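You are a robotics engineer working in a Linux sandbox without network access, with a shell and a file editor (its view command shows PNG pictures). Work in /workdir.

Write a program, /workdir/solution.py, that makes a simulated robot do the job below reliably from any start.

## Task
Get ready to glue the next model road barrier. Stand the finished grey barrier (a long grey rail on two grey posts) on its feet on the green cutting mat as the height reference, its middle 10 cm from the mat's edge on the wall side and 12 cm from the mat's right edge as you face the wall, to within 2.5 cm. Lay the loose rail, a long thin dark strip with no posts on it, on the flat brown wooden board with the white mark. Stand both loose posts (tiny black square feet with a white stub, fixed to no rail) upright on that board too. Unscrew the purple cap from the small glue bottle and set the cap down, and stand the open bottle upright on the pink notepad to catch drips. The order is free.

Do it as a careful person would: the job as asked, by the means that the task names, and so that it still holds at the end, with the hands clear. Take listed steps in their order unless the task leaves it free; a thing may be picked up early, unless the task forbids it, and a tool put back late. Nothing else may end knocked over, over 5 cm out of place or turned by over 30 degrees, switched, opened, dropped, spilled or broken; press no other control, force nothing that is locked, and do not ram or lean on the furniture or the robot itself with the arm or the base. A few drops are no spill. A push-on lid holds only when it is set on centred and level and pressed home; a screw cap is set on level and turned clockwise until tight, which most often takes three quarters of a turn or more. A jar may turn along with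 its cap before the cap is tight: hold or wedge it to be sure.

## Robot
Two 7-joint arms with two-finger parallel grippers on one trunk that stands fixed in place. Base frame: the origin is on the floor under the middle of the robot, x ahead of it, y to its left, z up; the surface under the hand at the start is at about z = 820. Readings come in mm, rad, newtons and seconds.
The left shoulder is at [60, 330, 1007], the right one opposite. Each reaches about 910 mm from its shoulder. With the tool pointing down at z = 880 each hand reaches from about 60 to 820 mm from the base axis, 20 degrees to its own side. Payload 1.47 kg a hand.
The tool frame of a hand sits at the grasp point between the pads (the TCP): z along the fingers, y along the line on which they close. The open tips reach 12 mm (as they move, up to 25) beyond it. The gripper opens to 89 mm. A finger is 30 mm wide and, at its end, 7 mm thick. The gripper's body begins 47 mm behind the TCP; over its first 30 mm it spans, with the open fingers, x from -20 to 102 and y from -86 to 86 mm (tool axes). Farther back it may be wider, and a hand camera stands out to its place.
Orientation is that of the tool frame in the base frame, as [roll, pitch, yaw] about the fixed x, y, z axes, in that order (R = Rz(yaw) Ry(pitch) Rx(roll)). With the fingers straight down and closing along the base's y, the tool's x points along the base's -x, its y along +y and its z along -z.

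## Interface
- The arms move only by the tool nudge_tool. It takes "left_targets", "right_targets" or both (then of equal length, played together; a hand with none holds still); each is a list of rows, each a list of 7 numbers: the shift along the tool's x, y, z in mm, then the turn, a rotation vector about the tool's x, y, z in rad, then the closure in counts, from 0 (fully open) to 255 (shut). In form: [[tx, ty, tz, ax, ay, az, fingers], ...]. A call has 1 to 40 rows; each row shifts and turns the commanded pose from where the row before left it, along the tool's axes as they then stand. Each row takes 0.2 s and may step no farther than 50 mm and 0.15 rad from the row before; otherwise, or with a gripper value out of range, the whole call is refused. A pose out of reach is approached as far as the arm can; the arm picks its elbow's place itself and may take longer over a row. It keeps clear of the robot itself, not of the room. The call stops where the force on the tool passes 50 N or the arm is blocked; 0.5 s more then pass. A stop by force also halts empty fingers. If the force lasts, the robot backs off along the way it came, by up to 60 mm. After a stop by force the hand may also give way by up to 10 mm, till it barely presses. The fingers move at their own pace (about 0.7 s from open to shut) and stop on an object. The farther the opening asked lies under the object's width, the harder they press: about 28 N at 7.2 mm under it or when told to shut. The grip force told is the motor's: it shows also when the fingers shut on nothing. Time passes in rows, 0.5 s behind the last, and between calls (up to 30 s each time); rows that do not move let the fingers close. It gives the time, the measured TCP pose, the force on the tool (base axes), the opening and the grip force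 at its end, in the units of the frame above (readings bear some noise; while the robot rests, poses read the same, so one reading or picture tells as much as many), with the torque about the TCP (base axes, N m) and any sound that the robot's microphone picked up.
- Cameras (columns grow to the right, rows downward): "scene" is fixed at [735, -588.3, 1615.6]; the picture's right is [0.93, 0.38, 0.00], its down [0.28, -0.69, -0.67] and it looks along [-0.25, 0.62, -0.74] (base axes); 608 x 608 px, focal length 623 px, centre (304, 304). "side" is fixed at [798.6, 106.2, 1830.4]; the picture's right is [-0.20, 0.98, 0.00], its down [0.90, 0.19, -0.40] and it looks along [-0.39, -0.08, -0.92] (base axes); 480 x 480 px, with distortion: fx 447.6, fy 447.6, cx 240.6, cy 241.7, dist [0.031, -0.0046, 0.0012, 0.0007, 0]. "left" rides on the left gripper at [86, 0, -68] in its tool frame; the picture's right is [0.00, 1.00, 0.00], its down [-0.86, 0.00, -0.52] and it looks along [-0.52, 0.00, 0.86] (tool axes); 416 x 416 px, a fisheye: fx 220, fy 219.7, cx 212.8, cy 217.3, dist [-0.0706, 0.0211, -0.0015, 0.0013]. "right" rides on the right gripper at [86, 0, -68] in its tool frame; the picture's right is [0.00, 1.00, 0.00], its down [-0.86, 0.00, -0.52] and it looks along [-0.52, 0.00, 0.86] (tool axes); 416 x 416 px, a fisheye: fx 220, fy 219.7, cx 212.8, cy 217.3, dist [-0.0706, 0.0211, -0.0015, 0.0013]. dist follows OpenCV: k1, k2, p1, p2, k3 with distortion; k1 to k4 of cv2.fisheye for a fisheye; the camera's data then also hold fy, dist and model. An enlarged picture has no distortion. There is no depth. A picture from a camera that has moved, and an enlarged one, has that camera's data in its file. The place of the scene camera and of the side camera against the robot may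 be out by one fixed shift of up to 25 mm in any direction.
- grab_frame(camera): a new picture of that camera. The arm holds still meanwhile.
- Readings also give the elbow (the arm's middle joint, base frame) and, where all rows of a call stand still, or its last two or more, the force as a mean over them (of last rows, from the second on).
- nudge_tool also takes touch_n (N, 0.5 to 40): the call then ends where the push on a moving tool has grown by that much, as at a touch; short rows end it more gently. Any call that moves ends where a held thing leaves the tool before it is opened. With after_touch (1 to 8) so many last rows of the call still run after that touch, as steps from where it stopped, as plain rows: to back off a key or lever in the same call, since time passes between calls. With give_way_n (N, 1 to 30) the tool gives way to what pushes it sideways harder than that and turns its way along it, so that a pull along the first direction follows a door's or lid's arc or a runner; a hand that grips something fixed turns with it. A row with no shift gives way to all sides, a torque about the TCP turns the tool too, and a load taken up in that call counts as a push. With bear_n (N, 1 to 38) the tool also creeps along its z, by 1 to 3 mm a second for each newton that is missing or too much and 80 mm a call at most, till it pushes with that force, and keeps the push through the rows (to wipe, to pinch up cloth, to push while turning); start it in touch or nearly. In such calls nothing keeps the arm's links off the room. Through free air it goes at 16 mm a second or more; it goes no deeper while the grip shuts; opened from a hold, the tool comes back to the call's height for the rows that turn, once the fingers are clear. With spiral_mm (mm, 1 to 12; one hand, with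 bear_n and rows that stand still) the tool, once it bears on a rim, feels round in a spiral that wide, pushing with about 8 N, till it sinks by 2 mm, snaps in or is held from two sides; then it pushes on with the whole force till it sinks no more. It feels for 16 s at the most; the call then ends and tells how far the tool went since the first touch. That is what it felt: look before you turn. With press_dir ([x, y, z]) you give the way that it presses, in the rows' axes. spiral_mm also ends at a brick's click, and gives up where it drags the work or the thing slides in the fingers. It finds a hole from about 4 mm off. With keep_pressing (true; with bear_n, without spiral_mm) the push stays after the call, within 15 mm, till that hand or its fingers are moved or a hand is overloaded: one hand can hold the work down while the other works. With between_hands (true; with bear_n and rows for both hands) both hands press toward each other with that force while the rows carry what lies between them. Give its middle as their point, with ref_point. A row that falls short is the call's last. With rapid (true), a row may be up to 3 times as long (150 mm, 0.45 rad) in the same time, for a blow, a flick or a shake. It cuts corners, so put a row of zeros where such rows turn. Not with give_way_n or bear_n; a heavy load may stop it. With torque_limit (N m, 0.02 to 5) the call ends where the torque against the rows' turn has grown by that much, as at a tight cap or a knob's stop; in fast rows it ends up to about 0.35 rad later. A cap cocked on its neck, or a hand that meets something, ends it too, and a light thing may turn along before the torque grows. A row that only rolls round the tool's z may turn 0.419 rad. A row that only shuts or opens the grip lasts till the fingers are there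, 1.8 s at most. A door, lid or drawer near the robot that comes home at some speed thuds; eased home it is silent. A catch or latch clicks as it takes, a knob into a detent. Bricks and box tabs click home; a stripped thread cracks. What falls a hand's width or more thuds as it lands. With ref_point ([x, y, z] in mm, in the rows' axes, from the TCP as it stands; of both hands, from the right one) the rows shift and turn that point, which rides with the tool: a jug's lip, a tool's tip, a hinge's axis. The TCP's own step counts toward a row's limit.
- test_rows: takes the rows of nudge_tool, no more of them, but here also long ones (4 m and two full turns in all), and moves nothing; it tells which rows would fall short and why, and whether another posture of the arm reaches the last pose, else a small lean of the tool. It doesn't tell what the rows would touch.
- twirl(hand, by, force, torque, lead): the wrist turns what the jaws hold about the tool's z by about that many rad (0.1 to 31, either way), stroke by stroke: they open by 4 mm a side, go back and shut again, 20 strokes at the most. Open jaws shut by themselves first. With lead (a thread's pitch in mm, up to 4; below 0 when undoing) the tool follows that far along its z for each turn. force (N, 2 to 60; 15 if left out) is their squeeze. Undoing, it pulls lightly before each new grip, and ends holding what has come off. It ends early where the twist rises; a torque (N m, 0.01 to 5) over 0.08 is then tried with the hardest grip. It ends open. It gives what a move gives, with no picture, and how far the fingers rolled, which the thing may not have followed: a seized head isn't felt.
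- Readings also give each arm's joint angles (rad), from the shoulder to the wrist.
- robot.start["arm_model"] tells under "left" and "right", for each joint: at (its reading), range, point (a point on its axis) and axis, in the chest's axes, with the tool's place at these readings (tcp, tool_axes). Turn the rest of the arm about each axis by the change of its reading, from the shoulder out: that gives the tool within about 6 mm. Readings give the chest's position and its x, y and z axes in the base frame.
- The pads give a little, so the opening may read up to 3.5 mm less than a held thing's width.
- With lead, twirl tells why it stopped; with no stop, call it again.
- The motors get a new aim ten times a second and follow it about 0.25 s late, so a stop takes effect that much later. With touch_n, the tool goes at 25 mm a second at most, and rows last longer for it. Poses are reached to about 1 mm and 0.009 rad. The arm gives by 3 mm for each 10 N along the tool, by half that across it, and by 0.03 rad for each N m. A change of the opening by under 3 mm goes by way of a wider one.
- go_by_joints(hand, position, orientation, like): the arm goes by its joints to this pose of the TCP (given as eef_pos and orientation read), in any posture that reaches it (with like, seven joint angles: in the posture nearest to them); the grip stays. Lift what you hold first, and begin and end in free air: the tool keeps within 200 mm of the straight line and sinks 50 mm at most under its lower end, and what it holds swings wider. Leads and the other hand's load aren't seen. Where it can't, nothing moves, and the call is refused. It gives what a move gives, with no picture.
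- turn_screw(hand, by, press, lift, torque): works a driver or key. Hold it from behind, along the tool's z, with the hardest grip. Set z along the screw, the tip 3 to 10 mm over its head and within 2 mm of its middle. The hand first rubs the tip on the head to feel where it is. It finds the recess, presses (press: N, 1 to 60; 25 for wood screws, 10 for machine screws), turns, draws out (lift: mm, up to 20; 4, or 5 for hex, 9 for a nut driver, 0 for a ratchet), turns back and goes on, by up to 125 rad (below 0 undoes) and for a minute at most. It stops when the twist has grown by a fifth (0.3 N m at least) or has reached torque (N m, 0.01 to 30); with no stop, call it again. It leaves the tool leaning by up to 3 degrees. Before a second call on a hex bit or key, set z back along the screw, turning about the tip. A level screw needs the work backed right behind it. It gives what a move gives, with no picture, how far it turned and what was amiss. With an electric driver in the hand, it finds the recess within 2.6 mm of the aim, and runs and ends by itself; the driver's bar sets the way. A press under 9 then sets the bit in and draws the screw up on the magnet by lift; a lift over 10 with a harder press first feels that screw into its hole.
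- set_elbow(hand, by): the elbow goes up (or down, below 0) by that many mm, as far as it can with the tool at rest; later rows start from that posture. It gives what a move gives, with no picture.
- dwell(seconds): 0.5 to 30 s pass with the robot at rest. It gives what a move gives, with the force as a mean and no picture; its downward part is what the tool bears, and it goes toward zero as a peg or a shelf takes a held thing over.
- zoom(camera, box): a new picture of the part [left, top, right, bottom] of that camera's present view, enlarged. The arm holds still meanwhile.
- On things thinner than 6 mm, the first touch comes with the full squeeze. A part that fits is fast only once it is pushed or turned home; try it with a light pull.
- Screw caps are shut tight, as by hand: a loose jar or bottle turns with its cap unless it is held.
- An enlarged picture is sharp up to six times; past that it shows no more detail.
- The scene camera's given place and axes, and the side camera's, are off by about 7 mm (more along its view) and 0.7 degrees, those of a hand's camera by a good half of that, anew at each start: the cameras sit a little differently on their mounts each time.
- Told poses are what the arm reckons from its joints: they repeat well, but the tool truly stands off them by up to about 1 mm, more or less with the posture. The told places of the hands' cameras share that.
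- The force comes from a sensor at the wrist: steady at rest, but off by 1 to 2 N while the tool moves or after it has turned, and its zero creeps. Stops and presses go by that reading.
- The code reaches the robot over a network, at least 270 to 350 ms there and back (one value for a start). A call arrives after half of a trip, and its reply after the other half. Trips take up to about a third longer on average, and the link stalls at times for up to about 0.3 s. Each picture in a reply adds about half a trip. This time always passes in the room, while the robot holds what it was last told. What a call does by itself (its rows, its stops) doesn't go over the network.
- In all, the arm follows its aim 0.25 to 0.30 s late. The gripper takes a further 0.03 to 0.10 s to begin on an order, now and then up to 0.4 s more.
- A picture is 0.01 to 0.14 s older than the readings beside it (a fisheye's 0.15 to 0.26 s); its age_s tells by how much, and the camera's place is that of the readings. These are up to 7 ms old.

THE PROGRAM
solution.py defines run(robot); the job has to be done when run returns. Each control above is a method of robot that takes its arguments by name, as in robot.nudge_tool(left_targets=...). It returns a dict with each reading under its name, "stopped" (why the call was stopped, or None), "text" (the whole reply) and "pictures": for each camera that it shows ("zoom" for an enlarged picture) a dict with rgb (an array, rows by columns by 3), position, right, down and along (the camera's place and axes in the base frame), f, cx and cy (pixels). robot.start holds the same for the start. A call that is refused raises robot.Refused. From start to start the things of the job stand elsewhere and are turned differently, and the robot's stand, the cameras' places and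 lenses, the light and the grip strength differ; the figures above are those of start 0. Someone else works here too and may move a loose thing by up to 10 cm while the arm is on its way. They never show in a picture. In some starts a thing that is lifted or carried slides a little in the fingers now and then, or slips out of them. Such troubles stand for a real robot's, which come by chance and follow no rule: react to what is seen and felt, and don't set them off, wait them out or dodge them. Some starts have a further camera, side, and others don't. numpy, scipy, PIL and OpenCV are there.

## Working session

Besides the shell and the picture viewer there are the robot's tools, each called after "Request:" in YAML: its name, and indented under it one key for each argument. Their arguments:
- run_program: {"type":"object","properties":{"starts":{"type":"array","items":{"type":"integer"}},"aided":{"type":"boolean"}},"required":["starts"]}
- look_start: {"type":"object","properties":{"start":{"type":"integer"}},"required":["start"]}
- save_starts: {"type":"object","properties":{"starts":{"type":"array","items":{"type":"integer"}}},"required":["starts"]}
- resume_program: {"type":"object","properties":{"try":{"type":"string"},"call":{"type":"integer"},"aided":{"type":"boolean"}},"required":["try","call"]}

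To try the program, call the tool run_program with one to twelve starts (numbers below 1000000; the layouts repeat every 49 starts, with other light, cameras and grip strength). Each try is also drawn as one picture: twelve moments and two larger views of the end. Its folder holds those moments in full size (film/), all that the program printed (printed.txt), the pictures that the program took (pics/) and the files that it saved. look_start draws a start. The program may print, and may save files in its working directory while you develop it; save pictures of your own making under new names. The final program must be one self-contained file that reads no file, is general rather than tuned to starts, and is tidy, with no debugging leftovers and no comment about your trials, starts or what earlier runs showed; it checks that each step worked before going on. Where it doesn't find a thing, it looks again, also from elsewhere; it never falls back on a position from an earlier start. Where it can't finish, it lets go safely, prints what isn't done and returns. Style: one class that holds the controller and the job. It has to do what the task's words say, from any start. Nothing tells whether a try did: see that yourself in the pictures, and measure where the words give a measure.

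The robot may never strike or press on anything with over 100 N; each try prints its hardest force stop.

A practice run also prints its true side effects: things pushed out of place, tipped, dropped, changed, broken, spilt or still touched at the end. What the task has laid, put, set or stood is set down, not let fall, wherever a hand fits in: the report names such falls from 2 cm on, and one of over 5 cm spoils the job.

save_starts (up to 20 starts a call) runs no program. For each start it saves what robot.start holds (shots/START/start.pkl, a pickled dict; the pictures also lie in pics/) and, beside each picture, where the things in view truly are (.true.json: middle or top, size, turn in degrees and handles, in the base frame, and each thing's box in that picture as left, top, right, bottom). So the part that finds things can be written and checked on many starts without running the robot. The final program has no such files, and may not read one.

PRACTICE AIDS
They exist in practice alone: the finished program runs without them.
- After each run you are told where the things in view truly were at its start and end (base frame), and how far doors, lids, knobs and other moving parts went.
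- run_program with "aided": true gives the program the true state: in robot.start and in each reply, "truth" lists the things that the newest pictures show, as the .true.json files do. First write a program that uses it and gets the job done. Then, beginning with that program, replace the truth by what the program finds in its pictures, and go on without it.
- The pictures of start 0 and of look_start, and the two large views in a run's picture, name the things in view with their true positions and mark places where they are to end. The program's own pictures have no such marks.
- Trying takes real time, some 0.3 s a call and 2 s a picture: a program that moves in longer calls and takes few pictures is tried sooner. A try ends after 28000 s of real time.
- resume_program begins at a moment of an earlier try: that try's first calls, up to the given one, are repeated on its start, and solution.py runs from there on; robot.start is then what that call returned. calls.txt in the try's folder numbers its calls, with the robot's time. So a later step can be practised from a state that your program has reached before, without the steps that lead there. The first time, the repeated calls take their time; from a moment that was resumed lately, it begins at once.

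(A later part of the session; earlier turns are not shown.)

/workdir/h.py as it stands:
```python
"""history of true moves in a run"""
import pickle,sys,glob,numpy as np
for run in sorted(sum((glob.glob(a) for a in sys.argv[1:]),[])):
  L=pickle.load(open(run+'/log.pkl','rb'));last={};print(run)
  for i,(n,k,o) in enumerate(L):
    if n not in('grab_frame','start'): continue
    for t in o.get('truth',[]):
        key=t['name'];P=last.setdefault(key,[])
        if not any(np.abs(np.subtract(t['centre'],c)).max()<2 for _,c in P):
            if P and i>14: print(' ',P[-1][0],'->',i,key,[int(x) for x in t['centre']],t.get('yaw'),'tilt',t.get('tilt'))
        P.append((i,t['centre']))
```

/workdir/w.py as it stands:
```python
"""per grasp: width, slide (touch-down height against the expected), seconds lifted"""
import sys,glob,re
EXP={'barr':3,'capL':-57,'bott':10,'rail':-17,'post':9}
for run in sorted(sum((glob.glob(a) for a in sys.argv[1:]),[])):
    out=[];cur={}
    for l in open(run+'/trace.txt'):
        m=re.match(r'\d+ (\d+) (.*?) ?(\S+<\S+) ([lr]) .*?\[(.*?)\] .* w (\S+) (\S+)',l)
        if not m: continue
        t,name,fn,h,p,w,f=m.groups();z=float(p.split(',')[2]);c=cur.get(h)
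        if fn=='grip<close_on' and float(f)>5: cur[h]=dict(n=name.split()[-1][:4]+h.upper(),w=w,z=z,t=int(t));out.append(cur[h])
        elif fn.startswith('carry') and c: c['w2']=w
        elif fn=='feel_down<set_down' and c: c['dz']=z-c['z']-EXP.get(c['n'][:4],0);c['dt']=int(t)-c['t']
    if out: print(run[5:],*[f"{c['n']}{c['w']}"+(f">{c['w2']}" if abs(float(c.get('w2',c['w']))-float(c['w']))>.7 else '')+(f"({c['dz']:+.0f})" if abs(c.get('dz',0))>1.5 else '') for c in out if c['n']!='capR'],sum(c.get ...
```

```bash
cd /workdir && python3 h.py 'runs/028_start99' 'runs/028_start10[01]' | grep -E "^runs| barrier post"; python3 h.py runs/028_start110 | head -4; python3 w.py 'runs/028_*'; grep -B3 -A3 "fell short" runs/028_start99/trace.txt | cut -c1-290;  grep -E "first post" runs/028_start100/trace.txt | tail -14 | head -12 | cut -c1-130
```

```text
runs/028_start100
  139 -> 139 barrier post [510, -29, 858] -151.0 tilt 0
  145 -> 145 barrier post [510, -29, 838] -150.0 tilt 0
  151 -> 161 barrier post [497, 140, 850] -119.0 tilt 0
  161 -> 167 barrier post [497, 139, 838] -119.0 tilt 0
  191 -> 191 barrier post [507, -29, 838] -151.0 tilt 0
runs/028_start101
  132 -> 132 barrier post [379, 101, 829] -165.0 tilt 0
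  147 -> 147 barrier post [503, 181, 850] -179.0 tilt 0
  153 -> 153 barrier post [503, 181, 838] -179.0 tilt 0
  157 -> 167 barrier post [512, 19, 858] -31.0 tilt 1
  167 -> 173 barrier post [513, 19, 838] -30.0 tilt 0
runs/028_start99
  140 -> 140 barrier post [607, 132, 856] -102.0 tilt 2
  146 -> 146 barrier post [607, 132, 838] -103.0 tilt 0
  150 -> 163 barrier post [546, -9, 840] -45.0 tilt 9
runs/028_start110
  22 -> 33 grey model barrier [426, -253, 829] -100.0 tilt 0
  37 -> 47 grey model barrier [766, -157, 851] -110.0 tilt 0
  47 -> 53 grey model barrier [767, -157, 832] -110.0 tilt 0
028_start100 barrR3.2 capL20.0(-2) bottR26.8 railL10.4(+2) postR11.2 postL6.0(+9) railL10.0(+17) 126 s
028_start101 barrR3.2 capL20.4 bottR26.8 railL10.4(+3) postL11.6(+8) postL11.2 119 s
028_start102 barrR3.2 capL20.0(-2) bottR26.9 railL10.4(+3) postR6.1 postL5.6 126 s
028_start104 barrR3.2 capL20.4(-2) bottR26.8 railL10.4(+2) postL6.0 postL6.0 118 s
028_start106 barrR3.2 capL20.4(-2) bottR26.9 railL10.4(+2) postL11.2 postL6.0 131 s
028_start108 barrR3.2(+5) capL20.4(-2) bottR26.8 railL10.4(+2) postR11.6 postL6.0 133 s
028_start110 barrR3.2>0.0 barrR3.2 capL20.5(-2) bottR26.9(+6) railL10.3 postR5.5 postL6.0 130 s
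028_start99 barrR3.2 capL20.0 bottR26.8 railL10.5(+3) postL6.0(+3) postL11.2>0.0 114 s
164 364 second post fly<hover l 5  [525.8, 10.5, 960.9, -34.4, 15.2] F [0.1, 0.1, -0.4] w 88.8 0.1  
165 second post grab_frame left glance<find
166 368 second post fly<hover l 12  [526.3, -50.7, 1015.0, 28.5, 14.7] F [0.3, 0.3, -0.6] w 88.8 0.1  ['left hand out of reach, approached as far as the arm can: row 11 (row 11: joint 1 at its end (1 is at the shoulder); short by 10.0 mm and 0.122 rad)']
## Trouble: the left hand fell short of its aim
167 372  park<let_go l 14  [400.0, 399.9, 1031.2, 0.0, 10.3] F [-0.2, -0.3, -0.1] w 88.8 0.0  
168 377 barrier fly<hover r 15  [702.2, -53.2, 960.3, 23.5, 14.8] F [1.0, -0.3, 0.2] w 88.5 0.0  
169 barrier grab_frame right glance<find
132 306 first post close_on<take_hold r 9 T [314.9, -52.1, 836.7, 56.7, 0.2] F [0.0, 0.4, 0.0] w 25.6 0.0  
133 307 first post grip<close_on r 2  [314.9, -52.2, 836.8, 56.7, 0.2] F [-0.1, 0.4, 0.1] w 11.2 21.8  
134 308 first post carry<deliver r 2  [314.7, -52.3, 845.4, 56.7, 0.2] F [-0.2, 0.0, 0.2] w 11.2 22.0  
135 310 first post carry<deliver r 6  [385.0, -43.6, 860.0, 51.6, 0.0] F [0.1, 0.2, 0.1] w 11.2 21.9  
136 312 first post carry<deliver r 1  [400.6, -42.0, 865.9, 49.0, 0.1] F [-0.3, -0.1, 0.2] w 11.2 21.6  
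137 313 first post carry<deliver r 1  [415.8, -40.4, 868.6, 46.4, 0.2] F [-0.3, 0.2, 0.5] w 11.2 21.4  
138 315 first post carry<deliver r 6  [509.6, -29.0, 866.0, 30.6, -0.1] F [-0.4, -0.5, 0.1] w 11.2 22.0  
139 first post grab_frame right glance<put_in_place
140 320 first post feel_down<set_down r 35 T [509.3, -29.0, 845.9, 30.6, -0.1] F [0.0, 0.1, 0.2] w 11.2 22.0 stopped in row 22 (ri
141 322 first post feel_down<set_down r 16 T [509.8, -28.7, 845.8, 30.6, -0.1] F [-0.1, -0.1, 0.4] w 11.2 21.7 stopped in row 4 (r
142 324 first post grip<set_down r 2  [509.8, -28.6, 845.8, 30.6, -0.1] F [-0.1, 0.1, -0.1] w 26.4 0.2  
143 325 first post set_down<put_in_place r 4  [509.5, -28.9, 882.0, 30.7, -0.1] F [-0.2, 0.0, -0.4] w 26.4 0.1  
```

```bash
cd /workdir && wc -l main.py && sed -n 1,420p main.py
```

```text
1252 main.py
"""Lay out the parts for gluing a model road barrier and open the glue bottle.

Lengths are in mm and angles in degrees, in the base frame. A hand's pose is
[x, y, z, facing, tilt]: the pinch point between the finger ends, the heading of the hand's camera
side, and how far the fingers lean from straight down toward that heading. A thing's place is
[x, y, z, yaw], with z at its foot.
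"""
from contextlib import suppress
from functools import lru_cache
from itertools import product
from types import SimpleNamespace

import cv2
import numpy as np
from scipy import ndimage, optimize
from scipy.spatial.transform import Rotation

TABLE = 820.0
TRAVEL = 1000.0
SHOULDER = {"left": np.array([60.0, 330.0, 1007.0]), "right": np.array([60.0, -330.0, 1007.0])}
OTHER = {"left": "right", "right": "left"}
REACH = 632.0                             # from the shoulder to where the wrist bends
PINCH = 14.0                              # from the TCP to the pinch point
TIP = 11.0                                # from the pinch point to the nearly shut finger ends
LENS = np.array([86.0, 0.0, -82.0])       # a hand's camera, from the pinch point in tool axes
WIDE = 89.0
SKIM_GAP = 8.0                            # under a carried thing, till it has to rise over something
CARRY_GAP = 20.0                          # from then on; it allows for some sliding in the fingers
CAP_SEAT, CAP_PINCH = 56.0, 76.0          # the cap's rim, and where it is gripped, over the bottle's foot
WORKPLACE = (430.0, -80.0)                # both hands work well together here
HANDOVER = (430.0, 0.0, 1100.0)           # where the rail's middle is as it passes from hand to hand
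PARK = {"left": [400, 400, 1030, 0, 10], "right": [400, -400, 1030, 0, 10]}
PARK_JOINTS = np.array([0.2, -0.65, -0.3, 2.4, -0.2, 1.2, 0.0])
SURVEYS = ({"left": [[480, 150, 1020, -90, 10], [620, 120, 1020, -20, 15], [420, 240, 1020, 10, 10]],
            "right": [[460, -190, 1020, 90, 10], [680, -130, 1020, 10, 15], [420, -360, 1020, -10, 10]]},
           {"left": [[330, 60, 1000, -45, 10], [520, 400, 1020, 20, 10]],
            "right": [[330, -170, 1000, 45, 10], [520, -300, 1000, 0, 10], [380, -500, 1020, -30, 10]]})

VIEW_F, VIEW_C = 260.0, 370               # focal length and centre of a straight-down view
CELL = 4.0                                # of the height map
GRID = np.stack(np.meshgrid(np.arange(100, 1100, CELL), np.arange(-800, 700, CELL), indexing="ij"), -1)


def heading(angle):
    return np.array([np.cos(np.radians(angle)), np.sin(np.radians(angle))])


def box(xs, ys, zs):
    return np.array(list(product(xs, ys, zs)), float)


def slab(length, width, low, high, x=0.0, y=0.0):
    return box((x - length / 2, x + length / 2), (y - width / 2, y + width / 2), (low, high))


def drum(radius, low, high, top_radius=None):
    turn = np.linspace(0, 2 * np.pi, 16, endpoint=False)
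    return np.vstack([np.c_[r * np.cos(turn), r * np.sin(turn), np.full(16, z)]
                      for r, z in ((radius, low), (top_radius or radius, high))])


def model(colour, symmetry, least_score, *parts):
    """Convex parts whose outline shows in one colour channel and repeats every `symmetry` degrees."""
    points = np.vstack(parts)
    return SimpleNamespace(colour=colour, symmetry=symmetry, least_score=least_score, parts=parts,
                           radius=np.hypot(points[:, 0], points[:, 1]).max(), height=points[:, 2].max())


def fallen(shape, angle):
    """The model of a thing that has toppled by an angle, turned so that its top points along x."""
    parts = [Rotation.from_euler("xz", [angle, 90], degrees=True).apply(part) for part in shape.parts]
    origin = [0.4 * shape.height, 0, np.vstack(parts)[:, 2].min()]
    return model(shape.colour, 360, shape.least_score, *[part - origin for part in parts])


def grasps(opening, widths, clearances, turn, tilts, xs=(0,), ys=(0,)):
    """Poses of a hand in a thing's frame, with the finger ends a clearance above its foot, and their costs."""
    options = [(np.array([x, y, clearance + heading(abs(tilt)) @ [TIP, 15], facing, tilt]),
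                60 * clearances.index(clearance) + (tilt + abs(x)) / 2)
               for clearance, tilt, x, y, facing in product(clearances, tilts, xs, ys, range(0, 360, turn))]
    return SimpleNamespace(opening=opening, widths=widths, options=options)


BOTTLE_BODY = (drum(13.5, 3, 49), drum(13.5, 49, 56, 8))
MODELS = {
    "mat": model("green", 180, 0.6, slab(450, 300, 0, 3)),
    "board": model("brown", 180, 0.45, slab(250, 100, 0, 9)),
    "pad": model("pink", 90, 0.75, slab(76, 76, 0, 10)),
    "barrier": model("grey", 360, 0.7, slab(210, 3, 8, 19, y=-7),
                     *[slab(20, 20, 0, 3, x) for x in (-70, 70)], *[slab(5.5, 11, 3, 19, x) for x in (-70, 70)]),
    "rail": model("grey or blue", 180, 0.7, slab(210, 10, 0, 3)),
    "post": model("neutral", 90, 0.7, slab(20, 20, 0, 3), slab(7, 7, 3, 18)),
    "bottle": model("glue", 0, 0.7, *BOTTLE_BODY, drum(10, 56, 88)),
    "open bottle": model("glue", 0, 0.6, *BOTTLE_BODY, drum(7, 56, 65), drum(4, 65, 85, 1.5)),
    "cap": model("purple", 0, 0.7, drum(10, 0, 32)),
}
TOPPLES = {"barrier": 95, "post": 110, "bottle": 90, "open bottle": 90, "cap": 90}
MODELS.update({"fallen " + kind: fallen(MODELS[kind], angle) for kind, angle in TOPPLES.items()})
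MODELS.update({"upturned barrier": fallen(MODELS["barrier"], 180), "upturned rail": MODELS["rail"]})
# What a quarter turn makes of each thing that is off its foot.
FALLEN = {"upturned barrier": "fallen barrier", **{"fallen " + kind: kind for kind in TOPPLES}}
GRASPS = {
    "barrier": grasps(20, (0.5, 7), (3.5, 10.5), 180, (0, 15, 25, 35, 45), xs=(0, -40, 40), ys=(-7,)),
    "rail": grasps(22, (6, 12), (-4, 0), 180, (15,), xs=(0, -35, 35, -65, 65, -90, 90)),
    "post": grasps(26, (2, 13), (5.5, 10.5), 90, (0, 15)),
    "bottle": grasps(45, (22, 30), (28,), 30, (0, 20)),
    "cap": grasps(34, (16, 23), (8,), 30, (0, 20)),
    "fallen barrier": grasps(34, (16, 23), (5,), 180, (-25, 10), ys=(-70, 70)),
    "upturned barrier": grasps(34, (16, 23), (2,), 180, (-25, 10), ys=(-70, 70)),
    "fallen cap": grasps(34, (16, 23), (1.5,), 180, (-25, 10), xs=(9,)),
    "fallen post": grasps(34, (3, 23), (1.5,), 180, (-25, 10), xs=(2,)),
    "fallen bottle": grasps(45, (22, 30), (1.5, 8), 180, (-25, 10)),
}
GRASPS.update({"open bottle": GRASPS["bottle"], "fallen open bottle": GRASPS["fallen bottle"],
               "upturned rail": GRASPS["rail"]})
RIGHTING = np.array([0, 0, 0, 0, 90])     # the change of a hand's pose that stands a fallen thing up
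SURFACES = ("mat", "board", "pad")
DESTINATIONS = {"barrier": "mat", "cap": None, "bottle": "pad", "rail": "board",
                "first post": "board", "second post": "board"}


def bearing(vector):
    return np.degrees(np.arctan2(vector[1], vector[0]))


def wrapped(angle, period=360):
    return (angle + period / 2) % period - period / 2


def apart(a, b):
    return float(np.hypot(a[0] - b[0], a[1] - b[1]))


def placed(points, at):
    """Points of a thing or hand, turned and shifted to the place `at` (or to each of many)."""
    points, at = np.asarray(points, float), np.asarray(at, float)[..., None, :]
    cos, sin = np.cos(np.radians(at[..., 3])), np.sin(np.radians(at[..., 3]))
    x, y, z = points.T
    return np.stack([at[..., 0] + cos * x - sin * y, at[..., 1] + sin * x + cos * y, at[..., 2] + z], -1)


def raised(pose, by):
    return np.asarray(pose, float) + [0, 0, by, 0, 0]


def tool_axes(facing, tilt):
    return Rotation.from_euler("yz", [-tilt, facing], degrees=True).as_matrix() * [1, -1, -1]


def hand_boxes(opening):
    """Fingers, links, body, camera and wrist as boxes about the pinch point, in tool axes."""
    y = opening / 2
    tip = np.sqrt(55 ** 2 - (y - 8.9) ** 2) - 55 + TIP
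    finger = [box((-15, 15), (y, y + 7), (tip - 16, tip)), box((-15, 15), (y, y + 14), (tip - 36, tip - 16)),
              box((-16, 16), (min(y, 20), y + 24), (tip - 68, tip - 36)),
              box((-8, 8), (y, y + 46), (tip - 100, tip - 68))]
    return finger + [part * [1, -1, 1] for part in finger] + [
        box((-23, 23), (-50, 50), (-90, -61)), box((-34, 34), (-50, 50), (-155, -90)),
        box((-55, -33), (-21, 21), (-139, -97)), box((76, 109), (-12, 12), (-110, -76)),
        box((-42, 42), (-42, 42), (-310, -155))]


def filled(part, spacing=6.0):
    """Points all through a part's bounding box."""
    return box(*[np.linspace(a, b, int((b - a) / spacing) + 2) for a, b in zip(part.min(0), part.max(0))])


@lru_cache
def hand_points(tilt, opening):
    """The underside of a hand that faces along x, as points about its pinch point."""
    points = np.vstack([filled(part, 4) for part in hand_boxes(opening)]) @ tool_axes(0, tilt).T
    points = points[np.argsort(points[:, 2])]
    return points[np.unique(np.rint(points[:, :2] / CELL), axis=0, return_index=True)[1]]


def laden_points(kind, grasp):
    """The same for a hand together with the thing that it holds."""
    load = np.vstack([filled(part) for part in MODELS[kind].parts]) - grasp[:3]
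    hand = np.maximum(hand_points(round(grasp[4]), GRASPS[kind].opening), [-np.inf, -np.inf, -grasp[2]])
    return np.vstack([hand, placed(load, [0, 0, 0, -grasp[3]])])


def hand_pose(hand, grasp, at):
    """The pose of a hand that has this grasp on a thing at this place."""
    point = placed([grasp[:3]], at)[0]
    outward = bearing(point - SHOULDER[hand])
    return np.r_[point, outward + wrapped(at[3] + grasp[3] - outward), grasp[4]]


def load_place(grasp, pose):
    """The place of a thing that a hand in this pose has this grasp on."""
    yaw = pose[3] - grasp[3]
    return np.r_[placed([-grasp[:3]], [*pose[:3], yaw])[0], yaw]


def can_right(grasp):
    """Only a hand that faces the top of a fallen thing, its fingers leaning back, can lean on till that stands."""
    return grasp[3] == 0 and grasp[4] < 0


def lift_needed(points, pose, heights):
    """How far a hand's points must rise from this pose (or each of many) to clear the heights."""
    points = placed(points, pose)
    return (heights[cells(points)] - points[..., 2]).max(-1)


def cells(points):
    index = np.rint((np.asarray(points)[..., :2] - GRID[0, 0]) / CELL).astype(int)
    return index[..., 0].clip(0, GRID.shape[0] - 1), index[..., 1].clip(0, GRID.shape[1] - 1)


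def grown(image, radius):
    size = 2 * int(round(radius)) + 1
    return cv2.dilate(image, cv2.getStructuringElement(cv2.MORPH_ELLIPSE, (size, size)))


def distinct(sightings):
    """The sightings, best first, without those that repeat a better one."""
    ranked = sorted(sightings, key=lambda thing: -thing.score)
    return [thing for i, thing in enumerate(ranked)
            if all(apart(thing.at, other.at) > 18 or abs(thing.at[2] - other.at[2]) > 12 for other in ranked[:i])]


def darkening(cut):
    """By what share each point of a cut through a picture is darker than both sides of it."""
    return 1 - cut / (np.minimum(np.maximum.accumulate(cut), np.maximum.accumulate(cut[::-1])[::-1]) + 1e-3)


def ramp(value, zero, one):
    return np.clip((value - zero) / (one - zero), 0, 1)


class GluingSetup:
    """The controller and the job. A step that goes wrong raises RuntimeError and is tried anew."""

    def __init__(self, robot):
        self.robot = robot
        self.state = robot.start
        self.troubles = (RuntimeError, robot.Refused)
        self.pose = {}
        self.axes = {}
        self.opening = {hand: WIDE for hand in SHOULDER}
        self.held = {}
        self.lens_error = {hand: np.zeros(6) for hand in SHOULDER}
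        self.things = {}
        self.sighted = set()              # seen since a hand last went for anything
        self.tried = []                   # the poses in which a hand has gone for anything
        self.clutter = np.full(GRID.shape[:2], TABLE, np.float32)
        self.on_table = np.zeros(GRID.shape[:2], bool)
        for hand in SHOULDER:
            # A facing counts whole turns, so begin from the way in which the wrist is wound.
            arm = robot.start["arm_model"][hand]
            self.pose[hand] = np.array([0, 0, 0, np.degrees(arm["at"][6]) * np.sign(arm["axis"][6][2]), 0])
            self.read_pose(hand)

    # ------------------------------------------------------------------ motion

    def measured(self, hand):
        axes = Rotation.from_euler("xyz", self.state[hand + "_orientation"]).as_matrix()
        return self.state[hand + "_eef_pos"] + PINCH * axes[:, 2], axes

    def read_pose(self, hand):
        """Take the measured pose for the commanded one."""
        point, axes = self.measured(hand)
        before = self.pose[hand][3]
        facing = before + wrapped(bearing(axes[:, 1]) + 90 - before)
        self.pose[hand] = np.r_[point, facing, np.degrees(np.arctan2(axes[2, 0], -axes[2, 2]))]
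        self.axes[hand] = axes

    def closure(self, hand):
        return float(np.clip(255 - 2.87 * self.opening[hand], 0, 255))

    def width(self, hand):
        return self.state[hand + "_grip_width"]

    def move(self, hand, *waypoints, step=36.0, turn=7.5, touch=None):
        """Go through the poses, `step` mm and `turn` degrees a row at most. True if a touch ended it."""
        pose, axes, rows = self.pose[hand], self.axes[hand], []
        for goal in np.array(waypoints, float):
            count = max(1, np.linalg.norm((goal - pose)[:3]) / step, np.linalg.norm((goal - pose)[3:]) / turn)
            for on_line in np.linspace(pose, goal, int(np.ceil(count)) + 1)[1:]:
                after = self.within_reach(hand, on_line)
                turned = tool_axes(*after[3:])
                shift = (after - pose)[:3] - PINCH * (turned - axes)[:, 2]
                rows.append(np.r_[axes.T @ shift, Rotation.from_matrix(axes.T @ turned).as_rotvec(),
                                  self.closure(hand)].tolist())
                pose, axes = after, turned
        options = {"touch_n": touch} if touch else {}
        self.pose[hand] = (self.pose[hand] + pose) / 2
        for first in range(0, len(rows), 40):
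            self.state = self.robot.nudge_tool(**{hand + "_targets": rows[first:first + 40]}, **options)
            if self.state["stopped"]:
                self.read_pose(hand)
                if touch and "as was asked" in self.state["stopped"]:
                    return True
                raise RuntimeError(self.state["stopped"])
        self.pose[hand], self.axes[hand] = pose, axes
        if np.linalg.norm(self.measured(hand)[0] - pose[:3]) > 8:
            self.read_pose(hand)
            raise RuntimeError(f"the {hand} hand fell short of its aim")
        return False

    def grip(self, hand, opening):
        self.opening[hand] = opening
        self.state = self.robot.nudge_tool(**{hand + "_targets": [[0] * 6 + [self.closure(hand)]] * 2})
        return self.width(hand)

    def rise(self, hand):
        x, y, z, facing, tilt = self.pose[hand]
        if z < TRAVEL - 1:
            self.move(hand, [x, y, TRAVEL, facing, max(tilt, 10)])

    def fly(self, hand, pose):
        """Take the empty hand, open, to a pose over the top of everything; park the other one first."""
        self.park(OTHER[hand])
        start, end = self.pose[hand].copy(), self.within_reach(hand, pose)
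        heights = self.height_map(margin=30)
        safe = max(at[2] + lift_needed(hand_points(round(at[4], -1), WIDE), at, heights)
                   for at in np.linspace(start, end, 15))
        start[2], end[2] = np.maximum([start[2], end[2]], min(safe + 25, TRAVEL + 20))
        self.opening[hand] = WIDE
        self.move(hand, start, end, pose)
        self.raise_elbow(hand)

    def raise_elbow(self, hand):
        """Keep the elbow up, where the arm reaches farthest and stays well clear of the bench."""
        elbow = self.state[hand + "_elbow"] - SHOULDER[hand]
        wrist = self.wrist(hand, self.pose[hand])
        if abs(elbow[:2] @ heading(bearing(wrist) + 90)) > 120:
            self.state = self.robot.set_elbow(hand=hand, by=250)

    def park(self, hand):
        """Take a hand to its own side of the bench."""
        if apart(self.pose[hand], PARK[hand]) > 5:
            self.rise(hand)
            self.move(hand, PARK[hand])
            if np.abs(self.state[hand + "_joint angles"] - PARK_JOINTS).max() > 1.6 and not self.held:
                self.unwind(hand)

    def unwind(self, hand):
        """Park a hand that is in free air by way of its joints, in the posture that leaves them the most play."""
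        axes = tool_axes(*PARK[hand][3:])
        with suppress(self.robot.Refused):
            self.state = self.robot.go_by_joints(
                hand=hand, position=(PARK[hand][:3] - PINCH * axes[:, 2]).tolist(),
                orientation=Rotation.from_matrix(axes).as_euler("xyz").tolist(), like=PARK_JOINTS.tolist())
            self.pose[hand] = np.array(PARK[hand], float)
            self.read_pose(hand)

    @staticmethod
    def wrist(hand, pose):
        """Where the wrist is, from the shoulder."""
        return pose[:3] - 261 * tool_axes(*pose[3:])[:, 2] - SHOULDER[hand]

    def within_reach(self, hand, pose):
        """The pose, drawn in toward the shoulder as far as need be."""
        pose = np.array(pose, float)
        while self.stretch(hand, pose) > REACH:
            pose[:2] -= 5 * heading(bearing(pose[:3] - SHOULDER[hand]))
        return pose

    def stretch(self, hand, pose):
        along, wrist = tool_axes(*pose[3:])[:, 2], self.wrist(hand, pose)
        return np.hypot(np.linalg.norm(np.cross(wrist, along)) - 76, wrist @ along)

    def reaches(self, hand, pose):
        return 200 < self.stretch(hand, pose) < REACH and abs(pose[3] - bearing(self.wrist(hand, pose))) < 140

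    def feel_down(self, hand, lowest):
        """Lower the hand till it or its load rests on something, felt twice over. False if nothing was met."""
        met = np.inf
        while self.move(hand, raised(self.pose[hand], lowest - self.pose[hand][2]), step=1.0, touch=2.5):
            if self.pose[hand][2] > met - 0.6:
                return True
            met = self.pose[hand][2]
        return met < np.inf

    # ------------------------------------------------------------------ pictures

    def snapshot(self, hand, picture=None):
        if picture is None:
            picture = self.robot.grab_frame(camera=hand)["pictures"][hand]
        point, axes = self.measured(hand)
        own = [point + filled(part, 10) @ axes.T for part in hand_boxes(self.width(hand))[:10]]
        if hand in self.held:
            load = self.things[self.held[hand].name]
            own += [placed(filled(part, 10), load.at) for part in MODELS[load.kind].parts]
        return SimpleNamespace(hand=hand, picture=picture, own=own)

    @staticmethod
    def camera(shot, error):
        """Place and axes (as columns) of a picture's camera, given its error on the mount."""
        axes = np.array([shot.picture[key] for key in ("right", "down", "along")]).T
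        return shot.picture["position"] + axes @ error[:3], axes @ Rotation.from_rotvec(error[3:]).as_matrix()

    @staticmethod
    def lens_pixels(picture, rays):
        """Where rays, given in the camera's axes, fall in its fisheye picture."""
        off_axis = np.maximum(np.hypot(rays[..., 0], rays[..., 1]), 1e-9)
        angle = np.arctan2(off_axis, rays[..., 2])
        scale = angle * np.polyval([*picture["dist"][::-1], 1], np.minimum(angle, 1.4) ** 2) / off_axis
        return (rays[..., :2] * scale[..., None] * [picture["f"], picture["fy"]]
                + [picture["cx"] - 0.5, picture["cy"] - 0.5]).astype(np.float32)

    def view(self, shot):
        """A hand's picture as if taken straight down, with a one-byte channel for each colour sought."""
        picture = shot.picture
        eye, axes = self.camera(shot, self.lens_error[shot.hand])
        usable = np.ones(picture["rgb"].shape[:2], np.uint8)
        for part in shot.own:
            outline = self.lens_pixels(picture, (part - eye) @ axes).astype(np.int32)
            cv2.fillConvexPoly(usable, cv2.convexHull(outline), 0)
        usable = 1 - grown(1 - usable, 8)
        rows, columns = np.mgrid[-VIEW_C:VIEW_C, -VIEW_C:VIEW_C].astype(np.float32)
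        rays = np.stack([columns, rows, np.full_like(rows, -VIEW_F)], -1) @ axes.astype(np.float32)
        source = np.vstack([self.lens_pixels(picture, strip) for strip in np.array_split(rays, 10)])
        within_lens = rays[..., 2] > 0.47 * np.linalg.norm(rays, axis=2)
        seen = grown(1 - (cv2.remap(usable, source, None, cv2.INTER_NEAREST) & within_lens), 3) == 0
        rgb = cv2.remap(np.ascontiguousarray(picture["rgb"]), source, None, cv2.INTER_CUBIC).astype(np.float32)
```

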